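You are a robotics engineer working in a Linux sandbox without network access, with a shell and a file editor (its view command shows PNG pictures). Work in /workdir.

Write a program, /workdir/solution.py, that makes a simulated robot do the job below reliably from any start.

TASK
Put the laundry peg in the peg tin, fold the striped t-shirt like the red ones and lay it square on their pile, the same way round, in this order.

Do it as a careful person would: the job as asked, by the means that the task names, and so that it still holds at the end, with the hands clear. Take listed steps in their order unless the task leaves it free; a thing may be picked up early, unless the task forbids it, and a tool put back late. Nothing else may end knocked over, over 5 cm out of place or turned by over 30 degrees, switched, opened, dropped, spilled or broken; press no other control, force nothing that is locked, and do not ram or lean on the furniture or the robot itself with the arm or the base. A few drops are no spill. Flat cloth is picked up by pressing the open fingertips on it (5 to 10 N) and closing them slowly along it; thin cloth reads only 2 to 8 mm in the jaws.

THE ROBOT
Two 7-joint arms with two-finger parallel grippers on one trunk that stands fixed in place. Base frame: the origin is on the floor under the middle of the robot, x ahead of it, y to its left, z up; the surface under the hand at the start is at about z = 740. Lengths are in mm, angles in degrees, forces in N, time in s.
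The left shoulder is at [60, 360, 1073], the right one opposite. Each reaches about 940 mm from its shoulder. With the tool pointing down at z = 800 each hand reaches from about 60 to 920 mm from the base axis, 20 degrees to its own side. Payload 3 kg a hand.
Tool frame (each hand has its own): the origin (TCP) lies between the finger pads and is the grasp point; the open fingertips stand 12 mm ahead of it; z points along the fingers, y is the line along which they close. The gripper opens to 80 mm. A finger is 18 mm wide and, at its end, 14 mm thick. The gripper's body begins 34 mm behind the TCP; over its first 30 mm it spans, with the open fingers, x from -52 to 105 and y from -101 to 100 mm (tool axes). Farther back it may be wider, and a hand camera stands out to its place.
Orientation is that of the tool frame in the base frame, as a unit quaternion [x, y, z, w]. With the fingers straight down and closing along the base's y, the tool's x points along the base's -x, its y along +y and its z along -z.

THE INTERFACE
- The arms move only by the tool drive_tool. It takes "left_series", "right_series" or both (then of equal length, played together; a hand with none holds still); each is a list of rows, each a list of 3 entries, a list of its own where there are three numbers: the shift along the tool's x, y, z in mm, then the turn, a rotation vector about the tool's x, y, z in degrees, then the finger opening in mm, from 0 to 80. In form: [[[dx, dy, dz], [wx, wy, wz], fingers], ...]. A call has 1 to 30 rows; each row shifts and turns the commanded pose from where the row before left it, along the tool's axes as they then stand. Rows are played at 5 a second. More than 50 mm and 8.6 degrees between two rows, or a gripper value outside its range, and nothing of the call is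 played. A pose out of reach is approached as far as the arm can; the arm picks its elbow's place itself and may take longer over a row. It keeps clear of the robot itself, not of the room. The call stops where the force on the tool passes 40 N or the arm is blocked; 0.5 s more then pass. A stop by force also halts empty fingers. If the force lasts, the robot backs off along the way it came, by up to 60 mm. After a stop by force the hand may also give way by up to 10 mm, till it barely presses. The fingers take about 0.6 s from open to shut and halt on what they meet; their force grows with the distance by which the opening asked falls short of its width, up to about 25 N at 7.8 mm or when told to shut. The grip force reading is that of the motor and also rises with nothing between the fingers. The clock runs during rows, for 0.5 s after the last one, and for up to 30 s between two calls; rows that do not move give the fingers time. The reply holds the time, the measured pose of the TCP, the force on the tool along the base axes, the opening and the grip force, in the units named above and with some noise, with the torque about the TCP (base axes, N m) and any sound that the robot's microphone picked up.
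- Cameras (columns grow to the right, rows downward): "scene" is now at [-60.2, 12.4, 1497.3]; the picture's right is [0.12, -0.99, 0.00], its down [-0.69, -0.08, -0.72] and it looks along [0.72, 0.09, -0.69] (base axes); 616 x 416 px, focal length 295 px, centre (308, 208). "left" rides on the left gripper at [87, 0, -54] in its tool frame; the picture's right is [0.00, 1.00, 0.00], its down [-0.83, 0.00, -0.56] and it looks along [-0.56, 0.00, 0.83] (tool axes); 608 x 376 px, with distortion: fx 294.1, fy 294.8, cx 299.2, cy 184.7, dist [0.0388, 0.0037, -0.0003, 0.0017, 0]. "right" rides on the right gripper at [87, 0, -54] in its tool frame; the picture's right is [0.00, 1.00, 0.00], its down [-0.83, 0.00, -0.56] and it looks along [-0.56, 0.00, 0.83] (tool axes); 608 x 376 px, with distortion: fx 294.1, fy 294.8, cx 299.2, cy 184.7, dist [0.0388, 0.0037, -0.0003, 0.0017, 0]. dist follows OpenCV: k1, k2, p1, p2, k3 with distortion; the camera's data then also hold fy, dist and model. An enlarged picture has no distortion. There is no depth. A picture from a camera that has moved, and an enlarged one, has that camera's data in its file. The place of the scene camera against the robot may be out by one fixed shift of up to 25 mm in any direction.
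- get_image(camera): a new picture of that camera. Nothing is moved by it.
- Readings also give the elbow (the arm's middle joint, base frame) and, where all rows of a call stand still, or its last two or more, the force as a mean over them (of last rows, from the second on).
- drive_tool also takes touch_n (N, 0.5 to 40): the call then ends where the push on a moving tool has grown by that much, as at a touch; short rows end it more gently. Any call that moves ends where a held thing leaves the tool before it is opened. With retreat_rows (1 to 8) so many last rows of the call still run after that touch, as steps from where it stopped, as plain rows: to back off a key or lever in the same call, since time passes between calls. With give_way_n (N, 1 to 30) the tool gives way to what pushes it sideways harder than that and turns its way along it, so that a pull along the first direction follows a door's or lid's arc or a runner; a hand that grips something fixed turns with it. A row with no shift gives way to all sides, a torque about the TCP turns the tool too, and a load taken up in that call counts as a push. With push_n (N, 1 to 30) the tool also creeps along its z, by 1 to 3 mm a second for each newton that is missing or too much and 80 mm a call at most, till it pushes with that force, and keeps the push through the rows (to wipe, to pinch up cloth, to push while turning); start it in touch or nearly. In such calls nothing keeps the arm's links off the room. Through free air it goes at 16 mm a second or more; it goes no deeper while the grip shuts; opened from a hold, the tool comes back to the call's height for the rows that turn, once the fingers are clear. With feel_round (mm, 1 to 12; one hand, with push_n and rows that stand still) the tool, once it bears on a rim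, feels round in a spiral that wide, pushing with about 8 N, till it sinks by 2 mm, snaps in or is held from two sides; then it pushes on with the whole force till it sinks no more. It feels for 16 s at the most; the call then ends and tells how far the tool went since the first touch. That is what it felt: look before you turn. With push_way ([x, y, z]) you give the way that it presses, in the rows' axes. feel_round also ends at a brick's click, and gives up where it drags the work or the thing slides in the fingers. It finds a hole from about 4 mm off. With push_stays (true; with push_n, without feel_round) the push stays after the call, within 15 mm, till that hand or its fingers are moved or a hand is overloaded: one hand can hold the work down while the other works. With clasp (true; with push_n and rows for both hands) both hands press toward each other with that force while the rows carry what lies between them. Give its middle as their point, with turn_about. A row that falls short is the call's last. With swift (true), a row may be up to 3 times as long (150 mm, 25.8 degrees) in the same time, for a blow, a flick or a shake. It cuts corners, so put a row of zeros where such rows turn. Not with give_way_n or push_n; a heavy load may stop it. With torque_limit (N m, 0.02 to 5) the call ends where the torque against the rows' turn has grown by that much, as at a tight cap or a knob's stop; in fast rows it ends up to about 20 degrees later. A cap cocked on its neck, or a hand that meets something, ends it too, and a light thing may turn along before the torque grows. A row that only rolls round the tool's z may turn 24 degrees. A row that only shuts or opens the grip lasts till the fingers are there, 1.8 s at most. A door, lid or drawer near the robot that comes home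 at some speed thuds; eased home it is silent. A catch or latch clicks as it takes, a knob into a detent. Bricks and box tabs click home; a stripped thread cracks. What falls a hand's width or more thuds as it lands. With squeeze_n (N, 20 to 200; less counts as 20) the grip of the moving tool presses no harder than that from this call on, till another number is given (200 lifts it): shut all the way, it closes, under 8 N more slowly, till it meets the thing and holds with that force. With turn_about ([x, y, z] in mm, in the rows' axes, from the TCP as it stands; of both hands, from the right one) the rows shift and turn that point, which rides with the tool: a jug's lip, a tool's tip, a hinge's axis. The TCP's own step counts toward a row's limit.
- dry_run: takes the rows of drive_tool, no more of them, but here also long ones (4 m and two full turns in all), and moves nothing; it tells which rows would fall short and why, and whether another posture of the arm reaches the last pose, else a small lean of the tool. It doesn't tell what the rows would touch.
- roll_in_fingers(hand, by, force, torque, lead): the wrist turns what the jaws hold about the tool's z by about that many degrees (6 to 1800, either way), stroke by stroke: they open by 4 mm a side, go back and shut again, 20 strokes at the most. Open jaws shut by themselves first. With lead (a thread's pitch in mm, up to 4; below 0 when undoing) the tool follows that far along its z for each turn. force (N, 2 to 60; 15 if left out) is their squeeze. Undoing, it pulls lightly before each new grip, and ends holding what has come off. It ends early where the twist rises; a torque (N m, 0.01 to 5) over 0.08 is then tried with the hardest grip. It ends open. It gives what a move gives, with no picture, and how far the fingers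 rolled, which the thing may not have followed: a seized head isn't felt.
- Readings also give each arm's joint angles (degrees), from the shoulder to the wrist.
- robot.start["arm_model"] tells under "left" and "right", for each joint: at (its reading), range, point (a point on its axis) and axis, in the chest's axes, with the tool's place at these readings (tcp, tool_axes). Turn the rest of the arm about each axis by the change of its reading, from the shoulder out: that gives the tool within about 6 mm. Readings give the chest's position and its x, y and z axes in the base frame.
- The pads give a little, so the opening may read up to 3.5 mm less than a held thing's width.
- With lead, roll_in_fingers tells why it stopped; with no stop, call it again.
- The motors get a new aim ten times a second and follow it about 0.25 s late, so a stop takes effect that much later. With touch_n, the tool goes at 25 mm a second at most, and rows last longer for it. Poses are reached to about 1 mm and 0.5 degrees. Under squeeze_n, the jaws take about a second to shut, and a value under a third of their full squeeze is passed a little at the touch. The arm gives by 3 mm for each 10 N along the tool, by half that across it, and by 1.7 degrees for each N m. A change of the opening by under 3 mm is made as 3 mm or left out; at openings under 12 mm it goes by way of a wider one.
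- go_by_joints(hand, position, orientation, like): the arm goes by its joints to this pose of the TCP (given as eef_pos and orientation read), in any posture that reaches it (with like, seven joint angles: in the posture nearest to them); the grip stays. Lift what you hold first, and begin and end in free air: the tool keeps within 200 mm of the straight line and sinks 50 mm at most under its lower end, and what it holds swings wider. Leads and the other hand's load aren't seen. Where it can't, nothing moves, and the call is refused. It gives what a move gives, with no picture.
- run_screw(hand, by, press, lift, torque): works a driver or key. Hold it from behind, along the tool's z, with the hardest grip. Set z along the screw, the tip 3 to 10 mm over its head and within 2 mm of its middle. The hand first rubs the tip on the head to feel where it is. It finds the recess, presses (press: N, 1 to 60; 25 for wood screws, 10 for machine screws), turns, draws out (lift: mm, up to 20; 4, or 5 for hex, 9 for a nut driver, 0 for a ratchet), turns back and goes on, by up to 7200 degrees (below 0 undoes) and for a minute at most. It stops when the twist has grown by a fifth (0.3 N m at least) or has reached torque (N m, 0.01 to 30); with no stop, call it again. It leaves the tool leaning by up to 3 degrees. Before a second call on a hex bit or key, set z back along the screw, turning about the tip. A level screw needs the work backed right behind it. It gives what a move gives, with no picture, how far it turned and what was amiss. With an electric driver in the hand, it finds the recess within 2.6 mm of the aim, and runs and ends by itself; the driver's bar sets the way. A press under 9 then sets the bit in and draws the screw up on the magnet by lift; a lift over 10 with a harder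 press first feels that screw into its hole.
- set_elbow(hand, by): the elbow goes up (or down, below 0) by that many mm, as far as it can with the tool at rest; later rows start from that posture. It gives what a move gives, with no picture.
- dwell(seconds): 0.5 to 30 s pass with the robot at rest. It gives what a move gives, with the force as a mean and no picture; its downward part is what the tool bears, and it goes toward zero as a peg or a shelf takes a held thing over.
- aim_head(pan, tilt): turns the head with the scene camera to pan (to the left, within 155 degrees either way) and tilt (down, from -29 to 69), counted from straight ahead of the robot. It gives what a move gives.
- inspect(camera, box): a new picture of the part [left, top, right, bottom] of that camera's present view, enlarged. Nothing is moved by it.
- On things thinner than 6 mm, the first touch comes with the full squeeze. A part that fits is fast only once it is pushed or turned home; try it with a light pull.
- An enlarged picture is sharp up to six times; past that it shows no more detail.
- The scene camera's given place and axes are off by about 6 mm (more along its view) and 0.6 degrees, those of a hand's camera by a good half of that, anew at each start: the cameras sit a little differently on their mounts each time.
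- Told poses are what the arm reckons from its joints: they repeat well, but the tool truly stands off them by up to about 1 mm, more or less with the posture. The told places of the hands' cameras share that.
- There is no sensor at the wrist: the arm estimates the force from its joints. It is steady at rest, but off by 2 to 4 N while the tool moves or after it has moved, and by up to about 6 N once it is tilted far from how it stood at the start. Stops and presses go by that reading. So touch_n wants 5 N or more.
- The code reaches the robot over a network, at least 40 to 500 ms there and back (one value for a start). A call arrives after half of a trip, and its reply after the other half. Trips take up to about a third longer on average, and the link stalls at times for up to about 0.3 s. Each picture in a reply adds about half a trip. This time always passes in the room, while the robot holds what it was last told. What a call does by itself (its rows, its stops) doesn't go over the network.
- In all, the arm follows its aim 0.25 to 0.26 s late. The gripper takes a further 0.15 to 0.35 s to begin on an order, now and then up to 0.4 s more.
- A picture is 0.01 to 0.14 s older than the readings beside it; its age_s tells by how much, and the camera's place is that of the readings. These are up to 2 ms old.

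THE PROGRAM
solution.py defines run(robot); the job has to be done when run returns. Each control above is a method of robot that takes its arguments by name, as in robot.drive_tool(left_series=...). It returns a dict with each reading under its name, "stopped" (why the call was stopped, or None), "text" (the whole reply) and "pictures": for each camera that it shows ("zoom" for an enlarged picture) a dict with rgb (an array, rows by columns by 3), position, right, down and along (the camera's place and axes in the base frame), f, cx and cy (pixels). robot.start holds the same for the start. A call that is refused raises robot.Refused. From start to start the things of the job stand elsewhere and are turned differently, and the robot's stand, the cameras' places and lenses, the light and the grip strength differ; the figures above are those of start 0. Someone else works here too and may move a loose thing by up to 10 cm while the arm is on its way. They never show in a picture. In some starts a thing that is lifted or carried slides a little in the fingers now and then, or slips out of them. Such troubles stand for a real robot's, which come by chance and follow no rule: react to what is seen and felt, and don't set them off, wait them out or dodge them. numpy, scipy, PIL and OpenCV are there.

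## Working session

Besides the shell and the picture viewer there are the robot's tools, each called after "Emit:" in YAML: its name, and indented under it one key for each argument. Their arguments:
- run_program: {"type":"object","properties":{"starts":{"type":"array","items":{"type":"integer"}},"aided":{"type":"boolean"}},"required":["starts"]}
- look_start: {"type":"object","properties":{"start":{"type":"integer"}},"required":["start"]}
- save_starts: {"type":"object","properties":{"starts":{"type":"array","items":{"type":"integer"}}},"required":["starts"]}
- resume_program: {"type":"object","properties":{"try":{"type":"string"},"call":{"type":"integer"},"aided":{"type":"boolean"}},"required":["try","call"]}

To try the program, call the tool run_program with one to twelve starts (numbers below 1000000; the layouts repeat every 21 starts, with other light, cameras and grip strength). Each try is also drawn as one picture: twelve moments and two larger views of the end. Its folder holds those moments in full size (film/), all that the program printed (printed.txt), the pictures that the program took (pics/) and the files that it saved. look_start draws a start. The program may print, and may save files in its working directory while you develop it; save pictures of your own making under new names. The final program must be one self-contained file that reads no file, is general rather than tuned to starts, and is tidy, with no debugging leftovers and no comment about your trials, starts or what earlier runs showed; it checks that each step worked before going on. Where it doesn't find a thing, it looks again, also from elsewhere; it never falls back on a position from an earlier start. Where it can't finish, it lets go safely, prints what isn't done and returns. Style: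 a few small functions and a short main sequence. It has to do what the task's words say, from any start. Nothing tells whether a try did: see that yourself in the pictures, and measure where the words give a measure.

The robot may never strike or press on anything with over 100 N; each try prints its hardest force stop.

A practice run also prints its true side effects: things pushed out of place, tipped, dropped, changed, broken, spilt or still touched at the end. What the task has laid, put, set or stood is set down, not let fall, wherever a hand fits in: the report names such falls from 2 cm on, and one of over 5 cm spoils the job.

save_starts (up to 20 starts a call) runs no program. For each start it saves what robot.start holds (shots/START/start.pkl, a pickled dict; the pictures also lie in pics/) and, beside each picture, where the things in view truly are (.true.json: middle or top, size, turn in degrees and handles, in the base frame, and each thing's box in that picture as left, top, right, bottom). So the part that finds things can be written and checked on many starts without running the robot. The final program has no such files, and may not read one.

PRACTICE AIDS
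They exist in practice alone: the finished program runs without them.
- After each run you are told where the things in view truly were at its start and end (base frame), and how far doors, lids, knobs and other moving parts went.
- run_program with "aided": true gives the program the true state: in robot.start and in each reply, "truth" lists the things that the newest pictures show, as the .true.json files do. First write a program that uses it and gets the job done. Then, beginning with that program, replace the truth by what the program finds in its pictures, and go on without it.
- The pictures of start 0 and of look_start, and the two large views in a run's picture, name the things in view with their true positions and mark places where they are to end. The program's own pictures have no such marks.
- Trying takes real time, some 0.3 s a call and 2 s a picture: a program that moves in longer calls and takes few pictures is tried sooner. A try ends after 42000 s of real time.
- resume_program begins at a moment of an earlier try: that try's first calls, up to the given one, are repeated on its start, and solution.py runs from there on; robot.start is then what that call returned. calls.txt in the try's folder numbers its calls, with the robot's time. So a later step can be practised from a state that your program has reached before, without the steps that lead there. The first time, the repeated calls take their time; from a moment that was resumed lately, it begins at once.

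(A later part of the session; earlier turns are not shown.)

```bash
cd /workdir && cat src/b_see.py
```

```text
# ---------------------------------------------------------------- seeing

def project(picture, points):
    d = np.asarray(points, float) - picture['position']
    depth = np.maximum(d @ picture['along'], 1.0)
    x, y = d @ picture['right'] / depth, d @ picture['down'] / depth
    if 'dist' in picture:
        k1, k2, p1, p2, _ = picture['dist']
        r2 = x * x + y * y
        gain = 1 + k1 * r2 + k2 * r2 * r2
        x, y = (x * gain + 2 * p1 * x * y + p2 * (r2 + 2 * x * x),
                y * gain + p1 * (r2 + 2 * y * y) + 2 * p2 * x * y)
    return picture['cx'] + picture['f'] * x, picture['cy'] + picture.get('fy', picture['f']) * y


def disc(size):
    return cv2.getStructuringElement(cv2.MORPH_ELLIPSE, (size, size))


def morph(mask, how, size):
    return cv2.morphologyEx(mask.astype(np.uint8), how, disc(size)) > 0


def blur(image, sigma):
    return cv2.GaussianBlur(image.astype(np.float32), (0, 0), sigma)


class View:
    """A picture redrawn on a level plane (or on an upright one, with x as the height), and its colours."""

    def __init__(self, picture, low, high, level, res=2.0, upright=False):
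        self.low, self.res, self.level, self.eye = np.array(low, float), res, level, np.array(picture['position'])
        self.x, self.y = np.meshgrid(np.arange(low[0], high[0], res), np.arange(low[1], high[1], res), indexing='ij')
        plane = [self.x, self.y, np.full_like(self.x, level)]
        col, row = project(picture, np.stack(plane[::-1] if upright else plane, -1))
        rows, cols = picture['rgb'].shape[:2]
        self.seen = (col > 1) & (col < cols - 2) & (row > 1) & (row < rows - 2)
        if 'dist' in picture:
            self.seen &= (row < 258) | (np.abs(col - 300) < 70)       # the open fingers hide the rest
        self.rgb = cv2.remap(picture['rgb'], col.astype(np.float32), row.astype(np.float32), cv2.INTER_LINEAR)
        bright = np.log(blur(self.rgb, 1.2 / res) + 4)
        red, blue = bright[..., 0] - bright[..., 1], bright[..., 2] - bright[..., 1]
        wood = self.seen & (blue < -0.3) & (red < 0.33)
        if wood.sum() < 200:
            raise Trouble('the table is not in view')
        red, blue = red - np.median(red[wood]), blue - np.median(blue[wood])
        self.light = bright[..., 1]
        self.table = self.seen & (blue < 0.12) & (np.abs(red) < 0.12)
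        self.top = self.seen if upright else self.seen & self.hull(morph(self.table, cv2.MORPH_OPEN, self.size(24)))
        self.cloth = self.top & (blue > 0.29) & (red < 0.06) & (red > -0.42)
        self.red = self.top & (blue > 0.2) & (red > 0.3)
        self.blue = self.top & (blue > 0.5) & (red < -0.42)
        self.beige = self.top & (blue > 0.14) & (blue < 0.42) & (red > -0.07) & (red < 0.13)

    def hull(self, mask):
        corners = [cv2.findNonZero(blob.astype(np.uint8)) for blob in self.blobs(mask, 6000)]
        if not corners:
            raise Trouble('the table is not in view')
        return cv2.fillConvexPoly(np.zeros(mask.shape, np.uint8), cv2.convexHull(np.vstack(corners)), 1) > 0

    def points(self, mask):
        return np.stack([self.x[mask], self.y[mask]], -1)

    def pixels(self, points):
        return (np.asarray(points) - self.low) / self.res

    def at(self, image, points):
        index = np.clip(np.rint(self.pixels(points)).astype(int), 0, np.array(image.shape[:2]) - 1)
        return image[index[..., 0], index[..., 1]]

    def footprint(self, mask, below):
        """What is left of a thick thing's mask without its sides, which reach this far below the view's level."""
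        gain = (self.eye[2] - self.level) / (self.eye[2] - self.level + below)
        return mask & self.at(mask, self.eye[:2] + gain * (np.stack([self.x, self.y], -1) - self.eye[:2]))

    def size(self, mm):
        return int(mm / self.res) // 2 * 2 + 1

    def blobs(self, mask, least):
        """The mask's connected parts of at least this area, the largest first, with their holes filled."""
        contours, _ = cv2.findContours(mask.astype(np.uint8), cv2.RETR_EXTERNAL, cv2.CHAIN_APPROX_SIMPLE)
        contours = sorted(contours, key=cv2.contourArea, reverse=True)
        return [cv2.drawContours(np.zeros(mask.shape, np.uint8), [c], -1, 1, -1) > 0
                for c in contours if cv2.contourArea(c) * self.res ** 2 >= least]

    def shirt(self, allowed=True):
        mask = self.cloth & allowed & ~morph(self.blue, cv2.MORPH_DILATE, self.size(8))
        mask = morph(morph(mask, cv2.MORPH_CLOSE, self.size(6)), cv2.MORPH_OPEN, self.size(10))
        stripes = np.abs(self.stripes(mask)) > 0.5
        found = [b for b in self.blobs(mask, 1500) if (b & stripes).sum() > 0.15 * b.sum()]
        if not found:
            raise Trouble('the striped t-shirt is not in view')
        return found[0]

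    def stripes(self, mask):
        """Per pixel a complex number: 0 on plain cloth, else of size 1 at twice the heading across the stripes."""
        inner = morph(mask, cv2.MORPH_ERODE, self.size(10))
        along_x, along_y = np.gradient(blur(self.light, 2 / self.res), self.res)
        twice = inner * (along_x + 1j * along_y) ** 2
        sigma = 9 / self.res
        mean = (blur(twice.real, sigma) + 1j * blur(twice.imag, sigma)) / (blur(inner, sigma) + 0.05)
        return mask * mean / np.maximum(np.abs(mean), 0.0008)


Box = namedtuple('Box', 'centre length width angle')


def box_round(points):
    """The smallest rectangle round the points; angle is the heading of its long side."""
    centre, (a, b), angle = cv2.minAreaRect(points.astype(np.float32))
    return Box(np.array(centre), max(a, b), min(a, b), wrap(angle if a >= b else angle + 90, 180))


def find_peg(view):
    others = morph(view.cloth & ~view.beige, cv2.MORPH_OPEN, view.size(14)) | view.red | view.blue
    mask = view.beige & ~morph(others, cv2.MORPH_DILATE, view.size(8))
    mask = morph(morph(mask, cv2.MORPH_CLOSE, view.size(7)), cv2.MORPH_OPEN, view.size(7))
    for blob in view.blobs(mask, 400):
        box = box_round(view.points(blob))
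        rim = morph(blob, cv2.MORPH_DILATE, view.size(24)) & ~morph(blob, cv2.MORPH_DILATE, view.size(10))
        if 55 < box.length < 115 and box.width < 42 and view.table[rim & view.top].mean() > 0.5:
            return box
    return None


def find_box(view, mask, length, width):
    """The patch of this colour that has about this size."""
    for blob in view.blobs(morph(mask, cv2.MORPH_CLOSE, view.size(8)), 0.5 * length * width):
        box = box_round(view.points(blob))
        if box.length < length + 90 and box.width < width + 90:
            return box
    return None


def find_edge(view):
    """How far ahead the table begins."""
    return float(np.percentile([view.x[column.argmax(), 0] for column in view.top.T if column.any()], 30))


class Lie:
    """How the flat shirt lies: where its hem's middle is and which way its collar points."""

    def __init__(self, origin, angle):
        self.origin, self.angle = np.array(origin, float), angle
        self.axes = np.array([way(angle - 90), way(angle)])
        self.far = 1.0 if self.axes[0, 0] > 0 else -1.0       # the sign of u on the side away from the robot

    def place(self, own):
        return self.origin + np.asarray(own, float) @ self.axes

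    def own(self, points):
        return (np.asarray(points) - self.origin) @ self.axes.T


def along_outline(corners, step=6.0):
    """Points along a chain of corners, and the unit normals there."""
    points, normals = [], []
    for a, b in zip(corners, corners[1:]):
        a, b = np.array(a, float), np.array(b, float)
        for share in np.arange(step / 2, np.linalg.norm(b - a), step):
            points.append(a + share * unit(b - a))
            normals.append(unit([b[1] - a[1], a[0] - b[0]]))
    return np.array(points), np.array(normals)


def rim_of(view, mask):
    """The mask's outline, where it is really seen against something else."""
    hidden = morph(~view.top, cv2.MORPH_DILATE, 5)
    return mask & ~morph(mask, cv2.MORPH_ERODE, 3) & ~hidden


def distance_to(view, mask):
    return cv2.distanceTransform((~mask).astype(np.uint8), cv2.DIST_L2, 3) * view.res


def fit_shirt(view, mask):
    """Lay the shirt's pattern over what is seen: by outline, run of the stripes and plain yoke."""
    stripes = view.stripes(mask)
    strength = np.abs(stripes)
    near_rim = np.exp(-(distance_to(view, rim_of(view, mask)) / 9) ** 2)
    cell, size = 8.0, 160
    shrink = lambda a: np.fft.rfft2(cv2.resize(a.astype(np.float32), None, fx=view.res / cell, fy=view.res / cell,
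                                               interpolation=cv2.INTER_AREA), (size, size))
    seen = [shrink(a) for a in (mask, stripes.real, stripes.imag, mask * (1 - 2 * strength), near_rim)]
    edge_points = along_outline(np.vstack([OUTLINE, OUTLINE[:1]]), cell)[0]
    grid = np.stack(np.meshgrid(*[np.arange(size) - size // 2] * 2, indexing='ij'), -1) * cell
    best = (-np.inf, None)
    for angle in range(0, 360, 5):
        lie = Lie(-220 * way(angle), angle)
        whole, edge = np.zeros((2, size, size), np.float32)
        cv2.fillPoly(whole, [np.rint(lie.place(OUTLINE)[:, ::-1] / cell + size // 2).astype(np.int32)], 1)
        edge[tuple(np.rint(lie.place(edge_points) / cell + size // 2).astype(int).T)] = 1
        plain = whole * (lie.own(grid)[..., 1] > YOKE)
        whole, plain, edge = (np.fft.rfft2(np.fft.ifftshift(a)).conj() for a in (whole, plain, edge))
        cos, sin = way(2 * angle)
        score = np.fft.irfft2(1.5 * seen[0] * whole + (cos * seen[1] + sin * seen[2]) * (whole - plain)
                              + seen[3] * plain + 5 * seen[4] * edge)
        if score.max() > best[0]:
            middle = view.low + (np.array(np.unravel_index(score.argmax(), score.shape)) + 0.5) * cell
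            best = (score.max(), Lie(middle - 220 * way(angle), angle))
    return refine_fit(view.points(rim_of(view, mask)), best[1])


def refine_fit(rim, lie):
    model, normals = along_outline(np.vstack([OUTLINE, OUTLINE[:1]]))
    for spread in (14, 10, 7, 5, 5):
        gaps = lie.own(rim)[None] - model[:, None]
        gaps = gaps[np.arange(len(model)), (gaps ** 2).sum(-1).argmin(1)]
        weight = np.exp(-(gaps ** 2).sum(-1) / (4 * spread ** 2))
        lever = (model[:, 0] * normals[:, 1] - (model[:, 1] - 220) * normals[:, 0]) / 200
        rows = np.column_stack([normals, lever]) * weight[:, None]
        step = np.linalg.solve(rows.T @ rows + 0.5 * np.eye(3), rows.T @ (weight * (gaps * normals).sum(-1)))
        angle = lie.angle + np.degrees(step[2] / 200)
        lie = Lie(lie.place([step[0], 220 + step[1]]) - 220 * way(angle), angle)
    return lie


def share_seen(view, mask, lie, corners, within=13):
    """How much of this stretch of the far half's outline is where it should be."""
    points = lie.place(along_outline(corners)[0] * [lie.far, 1])
    return np.mean(view.at(distance_to(view, rim_of(view, mask)), points) < within)


def shows_heart(view, mask):
    return any(blob.sum() * view.res ** 2 < 2500 for blob in view.blobs(view.red & mask, 100))


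def farthest_tip(points, direction, inset=40, near=None):
    """A place to pinch just inside the part that reaches farthest in this direction, near a given place if any."""
    reach = points @ unit(direction)
    if near is not None:
        gaps = points - near
        reach -= 0.008 * (gaps @ way(heading(direction) + 90)) ** 2 + 999 * (np.linalg.norm(gaps, axis=1) > 110)
    return points[np.linalg.norm(points - points[np.argmax(reach)], axis=1) < inset].mean(0)


def pattern_at(own):
    """What the shirt has at these (u, v): 0 nothing, 1 stripes, 2 plain cloth."""
    pattern = cv2.fillPoly(np.zeros((400, 400), np.uint8), [np.rint(OUTLINE[:, ::-1] / 5 + 200).astype(np.int32)], 1)
    index = np.clip(np.rint(own / 5 + 200).astype(int), 0, 399)
    return pattern[index[..., 0], index[..., 1]] * (1 + (own[..., 1] > YOKE))


class Hang:
    """The shirt as it hangs taut between the hands, doubled over the line from one grip to the other.

    Places on it are (s, d): s from the left hand toward the right one, d down from that line.
    """

    def __init__(self, view, left, span):
        mask, self.span = view.shirt(), span
        self.grid = np.stack(np.meshgrid(np.arange(10, span, 14.0), np.arange(40, 450, 14.0)), -1).reshape(-1, 2)
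        pixels = left[[2, 1]] - self.grid[:, ::-1]
        self.stripes = view.at(view.stripes(mask), pixels)
        self.filled = view.at(mask, pixels)
        sure = view.at(view.hull(morph(view.table, cv2.MORPH_OPEN, view.size(24))), pixels)
        self.seen = self.filled & (sure | (np.abs(self.stripes) > 0.6))      # plain cloth looks like the wall
        self.front = shows_heart(view, mask)
        rim, normals = along_outline(np.vstack([OUTLINE, OUTLINE[:1]]), 25)
        spots = np.vstack([rim - 12 * normals, (rim - 55 * normals)[::2]])
        pairs = np.array([(a, b) for a in spots[spots[:, 0] > 0] for b in spots])
        nudges = (np.indices((3, 3, 3, 3)).reshape(4, -1).T - 1).reshape(-1, 2, 2)
        for step in (12, 6, 0):
            pairs = pairs[np.abs(np.linalg.norm(pairs[:, 0] - pairs[:, 1], axis=1) - min(0.93 * span, 490)) < 35]
            misfits = self.misfits(pairs)
            pairs = (pairs[np.argsort(misfits)[:5], None] + step * nudges).reshape(-1, 2, 2)
        self.misfit, self.ends = misfits.min(), pairs[0]
        self.grips = dict(zip(SIDE, self.ends))
        self.depth = self.grid[self.seen, 1].max()

    def own(self, ends, places, side):
        """The (u, v) that hang at these places, on one side of the line."""
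        start, run = ends[..., 0, None, :], ends[..., 1, None, :] - ends[..., 0, None, :]
        across = side * run[..., ::-1] * [1, -1] * self.span / (run ** 2).sum(-1, keepdims=True)
        return start + places[:, :1] / self.span * run + places[:, 1:] * across

    def misfits(self, pairs):
        """For each pair of grips, the share of the picture that it doesn't explain."""
        kinds, costs = [], []
        for side in (1, -1):
            kinds.append(pattern_at(self.own(pairs, self.grid, side)))
            run = (pairs[:, 1] - pairs[:, 0]) @ [-side, 1j]
            expected = (kinds[-1] == 1) * (run / np.abs(run))[:, None] ** 2
            costs.append(np.where(self.filled, 0.5 * np.abs(self.stripes - expected), 0.7))
        totals = [np.where(kinds[a] > 0, costs[a], np.where(kinds[b] > 0, costs[b], self.seen)).sum(1)
                  for a, b in ((0, 1), (1, 0))]
        return np.minimum(*totals) / max(self.seen.sum(), 1)

    def place(self, own):
        run = self.ends[1] - self.ends[0]
        across, along = Lie(self.ends[0], heading(run)).own(own)
        stretch = self.span / np.linalg.norm(run)
        return np.array([along * stretch, abs(across) / stretch])

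    def layers(self, places):
        return sum((pattern_at(self.own(self.ends, places, side)) > 0).astype(int) for side in (1, -1))
```

```bash
cd /workdir && cat src/d_job.py
```

```text
# ---------------------------------------------------------------- the table

class Table:
    """Where things are: the near edge, the tin, the pile and the free stretch between them."""

    def __init__(self, arms):
        park(arms)
        view = survey(arms)
        self.tin, self.pile = find_box(view, view.blue, 125, 85), find_box(view, view.red, 229, 189)
        if self.tin is None or self.pile is None:
            raise Trouble('the tin or the pile is not in view')
        self.edge = find_edge(view) + 35
        self.middle = self.free_middle()
        self.edge = find_edge(look_down(arms, self))

    def free_middle(self, wish=0.0):
        """The y nearest to the one wished for that leaves room for the shirt on both sides."""
        lean = np.radians(self.pile.angle)
        low = self.pile.centre[1] + 115 * abs(np.sin(lean)) + 95 * abs(np.cos(lean)) + 235
        high = self.tin.centre[1] - 45 - 235
        return float(np.clip(wish, low, high)) if low < high else (low + high) / 2

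    @property
    def near_hand(self):
        return 'left' if self.middle > 0 else 'right'


def park(arms):
    arms.travel({hand: in_air(hand, [380, 520 * SIDE[hand], 1100], 0, 80) for hand in SIDE})


def aside(table, hand, opening=80):
    return in_air(hand, [470, np.clip(table.middle + 450 * SIDE[hand], -520, 520), 1020], -45 * SIDE[hand], opening)


def survey(arms):
    picture = arms.scene([[x, y, TABLE] for x in (470, 1050) for y in (-760, 620)])
    return View(picture, (440, -800), (1080, 620), TABLE + 15, 2.5)


def look_at(arms, hand, spot, height, level, yaw=0.0, half=(220, 240), others=None):
    arms.travel({hand: looking_at(hand, spot, height, yaw), **(others or {})})
    return View(arms.picture(hand), np.subtract(spot, half), np.add(spot, half), level, 2.0 if height > 260 else 1.5)


def look_down(arms, table, height=530, level=TABLE + 5):
    """The whole free stretch from above."""
    hand = table.near_hand
    return look_at(arms, hand, (table.edge + 0.32 * height, table.middle), height, level, half=(0.6 * height, 400),
                   others={OTHER[hand]: aside(table, OTHER[hand])})


def rise(arms, hands, by=110):
    """Let go and take the hands straight up."""
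    arms.move({hand: [raised(arms.now(hand), 0, min(80, arms.width(hand) + 28)), raised(arms.now(hand), by)]
               for hand in hands})


def let_go(arms, table):
    """Bring whatever is still held down on the free stretch, and open."""
    held = [hand for hand in SIDE if arms.holds(hand)]
    free = [hand for hand in SIDE if hand not in held]
    if free:
        rise(arms, free, 60)
        arms.travel({hand: aside(table, hand) for hand in free})
    if held:
        apart = 110 * (len(held) - 1)
        spots = {hand: [table.edge + 140, table.middle + apart * SIDE[hand]] for hand in held}
        heights = (max(900, arms.now(held[0]).place[2]), TABLE + 60)
        arms.move({hand: [in_air(hand, spots[hand] + [z], -60 * SIDE[hand]) for z in heights] for hand in held})
        rise(arms, held)


# ---------------------------------------------------------------- the peg

def along(hand, box):
    """The yaw at which the fingers close across the box's length."""
    out = outward(hand, box.centre)
    return out + wrap(box.angle - out, 180)


def seek_peg(arms, table):
    park(arms)
    peg = find_peg(survey(arms)) or find_peg(look_down(arms, table))
    return peg


def pick_peg(arms, table, hand, peg):
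    for height in (290, 170):
        view = look_at(arms, hand, peg.centre, height, TABLE + 12, along(hand, peg),
                       others={OTHER[hand]: aside(table, OTHER[hand])})
        peg = find_peg(view)
        if peg is None:
            raise Trouble('the peg is not where it was')
    grasp = in_air(hand, np.append(peg.centre, TABLE + TIPS + 4), along(hand, peg), most=18)
    arms.move({hand: raised(grasp, 28, 46)})
    arms.move({hand: grasp}, touch_n=8)
    arms.carry({hand: [raised(arms.now(hand), 0, 0), raised(grasp, 30)]})


def set_peg_down(arms, hand, spot, floor, yaw):
    aim = in_air(hand, np.append(spot, floor + TIPS + 4), yaw, most=9)
    arms.carry({hand: raised(aim, 40)})
    arms.carry({hand: aim}, touch_n=6)
    arms.move({hand: [raised(arms.now(hand), 0, arms.width(hand) + 14), raised(aim, 100)]})


def peg_in_tin(arms, table):
    view = look_at(arms, 'left', table.tin.centre, 220, TABLE + 14, along('left', table.tin))
    tin = find_box(view, view.blue, 125, 85)
    if tin is None:
        return False
    table.tin = tin
    inside = morph(view.hull(view.blue | (np.hypot(view.x - tin.centre[0], view.y - tin.centre[1]) < 45)),
                   cv2.MORPH_ERODE, view.size(12))
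    return morph(inside & ~view.blue, cv2.MORPH_OPEN, view.size(6)).sum() * view.res ** 2 > 450


def bring_peg_to_tin(arms, table):
    hand = 'left'
    arms.carry({hand: raised(arms.now(hand), 90)})
    for height in (130, 60):
        yaw = along(hand, table.tin)
        arms.carry({hand: in_air(hand, np.append(table.tin.centre - 0.4 * height * way(yaw), TABLE + 50 + height), yaw)},
                   rest=1)
        view = View(arms.picture(hand), table.tin.centre - 220, table.tin.centre + 220, TABLE + 33, 1.5)
        table.tin = find_box(view, view.blue, 125, 85) or table.tin
    set_peg_down(arms, hand, table.tin.centre, TABLE + 4, along(hand, table.tin))


def put_peg_in_tin(arms, table):
    for _ in range(7):
        try:
            peg = seek_peg(arms, table)
            if peg is None:
                if peg_in_tin(arms, table):
                    return
                move_shirt_off(arms, table)
            elif np.linalg.norm(peg.centre - shoulder('left')[:2]) < 775:
                pick_peg(arms, table, 'left', peg)
                bring_peg_to_tin(arms, table)
                if peg_in_tin(arms, table):
                    return
            else:
                pick_peg(arms, table, 'right', peg)
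                spot = np.array([table.edge + 48, min(table.middle - 60, -40)])
                arms.carry({'right': [raised(arms.now('right'), 60), in_air('right', np.append(spot, 850), -60)]})
                set_peg_down(arms, 'right', spot, TABLE, -60)
        except Trouble as trouble:
            print('peg:', trouble)
            let_go(arms, table)
    raise Trouble('the peg is not in the tin')


def move_shirt_off(arms, table):
    """Draw the shirt aside, to see what lies under it."""
    hand, spot = pinch_corner(arms, table, look_down(arms, table))
    away = [table.edge + 110, spot[1] + (150 if spot[1] < table.middle + 60 else -200)]
    arms.carry({hand: [in_air(hand, place, 0) for place in (np.append(spot, 900), away + [900], away + [800])]})
    rise(arms, [hand])


# ---------------------------------------------------------------- opening the shirt

def facing(hand):
    """The yaw at which two hands hold a sheet between them, their cameras outward."""
    return -90.0 * SIDE[hand]


def pinch_corner(arms, table, view):
    """Take the shirt by the corner that sticks out at its near left."""
    tip = farthest_tip(view.points(view.shirt()), way(120), 36)
    hand = 'right' if np.linalg.norm(tip - shoulder('right')[:2]) < 805 else 'left'
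    arms.travel({OTHER[hand]: aside(table, OTHER[hand])})
    arms.pinch({hand: on_table(hand, tip, 30 if hand == 'right' else -60)}, 36, height=20)
    return hand, tip


def take_far_corner(arms, table, keeper):
    """Let the shirt hang from one hand, draw it out on the table, and pinch the trailing corner with the other."""
    hand, side, x = OTHER[keeper], SIDE[keeper], table.edge + 135
    places = [arms.now(keeper).place + [0, 0, 130], [x, table.middle - 60 * side, 1300]]
    arms.carry({keeper: [in_air(keeper, place, facing(keeper)) for place in places], hand: aside(table, hand)}, step=70)
    places = [[x, table.middle - 150 * side, 1270], [x, table.middle + 270 * side, 885]]
    arms.carry({keeper: [in_air(keeper, place, facing(keeper)) for place in places]})
    view = look_at(arms, hand, (x, table.middle - 50 * side), 340, TABLE + 5, facing(hand), half=(200, 290))
    tip = farthest_tip(view.points(view.shirt()), [0, -side], 30)
    arms.pinch({hand: on_table(hand, tip, facing(hand))}, 32)


def sheet(table, x, height, span):
    return {hand: in_air(hand, [x, table.middle + SIDE[hand] * span / 2, TABLE + height], facing(hand)) for hand in SIDE}


def span_of(arms):
    return np.linalg.norm(arms.now('left').place - arms.now('right').place)


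def hang_taut(arms, table):
    """Lift the shirt with both hands, draw it taut and see how it hangs."""
    x, height = table.edge + 150, 475
    aims = sheet(table, x, height, max(span_of(arms) - 5, 270))
    arms.carry({hand: [raised(arms.now(hand), 70), aim] for hand, aim in aims.items()})
    arms.carry(sheet(table, x, height, 560), step=10, touch_n=5)
    span = span_of(arms)
    low, high = (TABLE, table.middle - span / 2 - 100), (TABLE + height - 20, table.middle + span / 2 + 100)
    picture = arms.scene([[x, y, z] for z in (low[0], high[0] + 60) for y in (low[1], high[1])])
    return Hang(View(picture, low, high, x, 2.5, upright=True), arms.now('left').place, span)


GRIPS = {'hem': np.array([137.0, 18.0]), 'sleeve': np.array([160.0, 358.0])}      # where one side is held
OUTWARD = {'hem': np.array([0.7, -0.7]), 'sleeve': np.array([0.57, 0.82])}
JAW = 28.0                                                                        # the opening for taking an edge


def nearest_grip(own):
    """Which part of the shirt this (u, v) is nearest to, on which side, and how near."""
    side = np.sign(own[0]) or 1.0
    gaps = {part: np.linalg.norm(own * [side, 1] - grip) for part, grip in GRIPS.items()}
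    part = min(gaps, key=gaps.get)
    return part, side, gaps[part]


def sleeve_hand(hang):
    """The hand that has the sleeve, if the shirt hangs by a sleeve and the hem corner on the same side."""
    parts, sides, gaps = zip(*map(nearest_grip, hang.ends))
    if parts[0] != parts[1] and sides[0] == sides[1] and max(gaps) < 80:
        return 'left' if parts[0] == 'sleeve' else 'right'
    return None


def next_grip(hang):
    """The hand that keeps its hold, and the free-hanging (s, d) for the other, with the way out of the cloth there."""
    options = []
    ring = 20 * way(np.arange(0, 360, 45)).T
    for keeper, at in (('left', 0), ('right', hang.span)):
        kept, kept_side, gap = nearest_grip(hang.grips[keeper])
        for part, side in ((part, side) for part in GRIPS for side in (1, -1)):
            place, beyond = (hang.place((GRIPS[part] + mm * OUTWARD[part]) * [side, 1]) for mm in (16, 36))
            if place[1] > 130 and abs(place[0] - at) > 130 and hang.layers(place + ring).max() < 2:
                cost = (gap if kept == 'hem' else 30 + 3 * gap) + 150 * (part == kept or side != kept_side)
                options.append((cost, keeper, place, beyond - place))
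    return min(options, key=lambda option: option[0])[1:] if options else None


def regrip(arms, table, hang, keeper, place, out):
    """Lay the hanging part on the table, trailing toward the robot, and move one hand to this place on it."""
    hand, span = OTHER[keeper], hang.span - 25
    x = min(table.edge + max(hang.depth, place[1] + 30), *(farthest_x(h, table.middle + SIDE[h] * span / 2, 860) for h in SIDE))
    start, end = sheet(table, x - hang.depth - 25, hang.depth + 25, span), sheet(table, x, 85, span)
    arms.carry({h: [start[h], end[h]] for h in SIDE})
    rise(arms, [hand], 60)
    expected = np.array([x + 45 - place[1], table.middle + span * (0.5 - place[0] / hang.span)])
    view = look_at(arms, hand, (table.edge + 110, expected[1]), 340, TABLE + 5, facing(hand), half=(190, 260))
    spot = farthest_tip(view.points(view.shirt()), -out[::-1], 34, expected)
    spot[0] = max(spot[0], table.edge + 22)
    arms.pinch({hand: on_table(hand, spot, heading(arms.now(keeper).place[:2] - spot))}, 32)


def hold_one_side(arms, table):
    """With both hands on the shirt, change grips till it hangs from one side. Returns how it hangs."""
    for _ in range(8):
        hang = hang_taut(arms, table)
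        if hang.misfit < 0.43 and sleeve_hand(hang):
            return hang
        choice = next_grip(hang) if hang.misfit < 0.43 else None
        if choice:
            regrip(arms, table, hang, *choice)
        else:
            keeper = min(SIDE, key=arms.width)
            arms.move({hand: raised(arms.now(hand), 0, 0 if hand == keeper else 40) for hand in SIDE}, rest=2)
            take_far_corner(arms, table, keeper)
    raise Trouble('the shirt does not open')


# ---------------------------------------------------------------- folding

HALF_WIDTH = 94.0                  # of the folded shirt


def lay_across(arms, table, sleeve):
    """Lay the shirt down toward the robot and fold the side that is held back over it."""
    side, hem = SIDE[sleeve], OTHER[sleeve]
    grips = {hem: GRIPS['hem'], sleeve: np.array([GRIPS['sleeve'][0], GRIPS['hem'][1] + span_of(arms) - 16])}
    y = table.free_middle(50 * side) - 220 * side
    far = min(farthest_x(hand, y + side * v, 895) for hand, (_, v) in grips.items())
    x = min(table.edge + HALF_WIDTH + 14, far - 240, farthest_x(sleeve, y + side * 358, 825) - 174)
    lie, paths = Lie((x, y), 90 * side), {}
    for hand, (u, v) in grips.items():
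        end = np.append(lie.place([-lie.far * (u - 6), v]), TABLE + TIPS + 20)
        top = np.array([min(far, x + 285), end[1], TABLE + TIPS + 262 + u])
        paths[hand] = [in_air(hand, place, facing(hand)) for place in (top, top, top, (top + end) / 2, end)]
    arms.carry(paths)
    fold_side(arms, lie, grips, -lie.far, (HALF_WIDTH, HALF_WIDTH))


def fold_side(arms, lie, grips, side, edges):
    """Carry the held side over, so that the fold lies at these u by the hem and by the collar, and let go."""
    paths, inward = {}, np.append(-side * lie.axes[0], 0)
    for hand, (u, v) in grips.items():
        edge = np.interp(v, [0, 440], edges)
        radius, yaw = u - edge, facing(hand) + wrap(lie.angle - 90, 180)
        fold = np.append(lie.place([side * edge, v]), TABLE + TIPS + 14)
        path = [in_air(hand, fold + radius * (ahead * inward + [0, 0, up]), yaw, most=20)
                for ahead, up in ((-0.6, 0.55), (0, 0.8), (0.55, 0.55))]
        end, turn = fold + (radius - 12) * inward, upright(yaw, -14, heading(inward))
        paths[hand] = path + [Aim(end + [0, 0, 4], turn), Aim(end, turn, 20), Aim(end, turn), Aim(end, turn),
                              Aim(end + 26 * inward, turn), Aim(end + 34 * inward + [0, 0, 100], turn)]
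    arms.move(paths, step=35)


def pinch_far_side(arms, lie):
    sleeve = 'left' if lie.axes[1, 1] > 0 else 'right'
    grips = {sleeve: GRIPS['sleeve'], OTHER[sleeve]: GRIPS['hem']}
    arms.pinch({hand: on_table(hand, lie.place([lie.far * (u + JAW / 2), v]), facing(hand) + wrap(lie.angle - 90, 180))
                for hand, (u, v) in grips.items()}, JAW, shift=-lie.far * JAW / 2 * lie.axes[0])
    return grips


def far_side_open(view, mask, lie):
    parts = [(110, 0), (160, 0), (160, 60)], [(110, 414), (147, 397), (205, 357)]
    return abs(wrap(lie.angle - 90, 180)) < 40 and all(share_seen(view, mask, lie, part, 18) > 0.6 for part in parts)


def near_fold(view, mask, lie):
    """How far the folded near edge is from the centre line, by the hem and by the collar, and how crooked it is."""
    u, v = (lie.own(view.points(mask)) * [-lie.far, 1]).T
    rows = np.arange(20, 400, 20)
    edge = [u[np.abs(v - row) < 10].max(initial=0) for row in rows]
    line = np.polyfit(rows, edge, 1)
    return np.polyval(line, [0, 440]), np.abs(np.polyval(line, rows) - edge).max()


def fold_sides(arms, table):
    """From any hold of both hands to a strip that lies on its front, with both sides folded onto the back."""
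    for _ in range(6):
        hang = hold_one_side(arms, table)
        lay_across(arms, table, sleeve_hand(hang))
        view = look_down(arms, table)
        mask = view.shirt()
        lie = fit_shirt(view, mask)
        if not far_side_open(view, mask, lie):
            take_far_corner(arms, table, pinch_corner(arms, table, view)[0])
            continue
        near, crooked = near_fold(view, mask, lie)
        grips = pinch_far_side(arms, lie)
        if hang.front and crooked < 20 and np.abs(near - HALF_WIDTH).max() < 28:
            fold_side(arms, lie, grips, lie.far, 2 * HALF_WIDTH - near + 0.4 * (near.mean() - HALF_WIDTH))
            return lie.angle
    raise Trouble('the shirt does not lie flat')


def outline_of(view, mask, angle):
    """The rectangle round the partly folded shirt, whose collar points about this way."""
    box = box_round(view.points(mask))
    angle += wrap(box.angle - angle, 90)
    width, length = np.ptp(Lie(box.centre, angle).own(view.points(mask)), axis=0)
    return Box(box.centre, length, width, angle)


def free_yaw(hand, spots, yaws):
    """These yaws, or all of them turned half round, whichever leaves the wrist more room at these spots."""
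    return min(([yaw + turn for yaw in yaws] for turn in (0, 180)),
               key=lambda option: max(abs(wrap(yaw - outward(hand, spot) - 45)) for yaw, spot in zip(option, spots)))


def spread_fingers(arms, hand):
    """Press on the gathered cloth and open the fingers, which draws it flat again."""
    arms.move({hand: [arms.now(hand)] * 4 + [raised(arms.now(hand), 0, 80)]}, push_n=5)


GATHER, CARRY = True, 'corner'


def fold_in_half(arms, table, angle):
    view = look_down(arms, table, 500, TABLE + 8)
    strip = outline_of(view, view.shirt(), angle)
    if strip.length < 390 or strip.width > 250:
        raise Trouble('the sides are not folded neatly')
    start, end = (strip.centre + v * way(strip.angle) for v in (16 - strip.length / 2, strip.length / 2 - 42))
    hand = min(SIDE, key=lambda h: max(np.linalg.norm(spot - shoulder(h)[:2]) for spot in (start, end)))
    yaw = free_yaw(hand, (start, end), [strip.angle + 90 * (not GATHER)] * 2)[0]
    arms.travel({OTHER[hand]: aside(table, OTHER[hand])})
    arms.pinch({hand: on_table(hand, start, yaw)}, 80 if GATHER else 40, height=16)
    path = (0.04, 40), (0.42, 165), (0.58, 175), (0.95, 55), (1, 30)
    arms.carry({hand: [in_air(hand, np.append(start + share * (end - start), TABLE + TIPS + z), yaw, most=18)
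                       for share, z in path]}, step=40)
    if GATHER:
        spread_fingers(arms, hand)
    rise(arms, [hand])
    return strip.angle


# ---------------------------------------------------------------- stacking

def look_at_pile(arms, table, level):
    return look_at(arms, 'right', table.pile.centre, 400, level, half=(250, 270), others={'left': aside(table, 'left')})


def find_pile(arms, table):
    """The pile's top, with the heading of its collar end as the angle."""
    view = look_at_pile(arms, table, TABLE + 34)
    box = find_box(view, view.footprint(view.red, 24), 229, 189)
    if box is None:
        raise Trouble('the pile is not in view')
    u, v = Lie(box.centre, box.angle).own(np.stack([view.x, view.y], -1)).transpose(2, 0, 1)
    dark = np.maximum(0, blur(view.light, 7) - blur(view.light, 1))
    collar = [dark[(np.abs(u) < 40) & (np.abs(sign * v - 58) < 24)].mean()
              + 0.02 * np.mean(~view.red[(np.abs(u) < 30) & (np.abs(sign * v - box.length / 2 + 8) < 5)])
              for sign in (1, -1)]
    return box._replace(angle=wrap(box.angle + 180 * (collar[1] > collar[0])))


def lay_on_pile(arms, table, angle):
    hand = 'right'
    pile = table.pile = find_pile(arms, table)
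    view = look_down(arms, table, 400, TABLE + 14)
    packet = outline_of(view, view.shirt(), angle)
    lie = Lie(packet.centre, packet.angle)
    own = np.array([lie.far * (packet.width / 2 - 16) * (CARRY == 'corner'), (22 if CARRY == 'gather' else 15) - packet.length / 2])
    start, end = lie.place(own), Lie(pile.centre, pile.angle).place(own * [-1, 1])
    ahead, trailing = unit(packet.centre - start), unit(pile.centre - end)
    across = 90 * (CARRY != 'gather')
    yaw, new_yaw = free_yaw(hand, (start, end), (heading(ahead) + across, heading(-trailing) + across))
    arms.travel({'left': aside(table, 'left')})
    arms.pinch({hand: on_table(hand, start, yaw)}, 80 if CARRY == 'gather' else 56, height=26)
    length, top = 2 * np.linalg.norm(own) + 20, TABLE + 42 + TIPS
    lift = [np.append(start + 20 * ahead, TABLE + 70), np.append(start + 0.6 * length * ahead, top + length + 20)]
    lay = [np.append(end + run * trailing, top + rise) for run, rise in
           ((length, length + 25), (length - 10, length - 5), (45, 50), (0, 14))]
    between = in_air(hand, (lift[-1] + lay[0]) / 2, yaw + wrap(new_yaw - yaw) / 2)
    arms.carry({hand: [in_air(hand, place, yaw) for place in lift] + [between, in_air(hand, lay[0], new_yaw)]}, step=35)
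    peek(arms, hand)
    arms.carry({hand: [in_air(hand, place, new_yaw) for place in lay[1:]]}, step=35)
    if CARRY == 'gather':
        spread_fingers(arms, hand)
    rise(arms, [hand])
    view = look_at_pile(arms, table, TABLE + 56)
    laid = outline_of(view, view.footprint(view.shirt(), 12), pile.angle)
    print('pile', np.round(np.hstack(pile)), 'laid', np.round(np.hstack(laid)))


def peek(arms, hand):
    pass


def fold_and_stack(arms, table):
    for _ in range(ATTEMPTS):
        try:
            take_far_corner(arms, table, pinch_corner(arms, table, look_down(arms, table))[0])
            return lay_on_pile(arms, table, fold_in_half(arms, table, fold_sides(arms, table)))
        except Trouble as trouble:
            print('shirt:', trouble)
            let_go(arms, table)
    raise Trouble('the shirt is not folded on the pile')


ATTEMPTS = 4


def run(robot):
    arms = Arms(robot)
    try:
        table = Table(arms)
        put_peg_in_tin(arms, table)
        table.middle = table.free_middle()
        fold_and_stack(arms, table)
    except Trouble as trouble:
        print('Not done:', trouble)
    park(arms)
```

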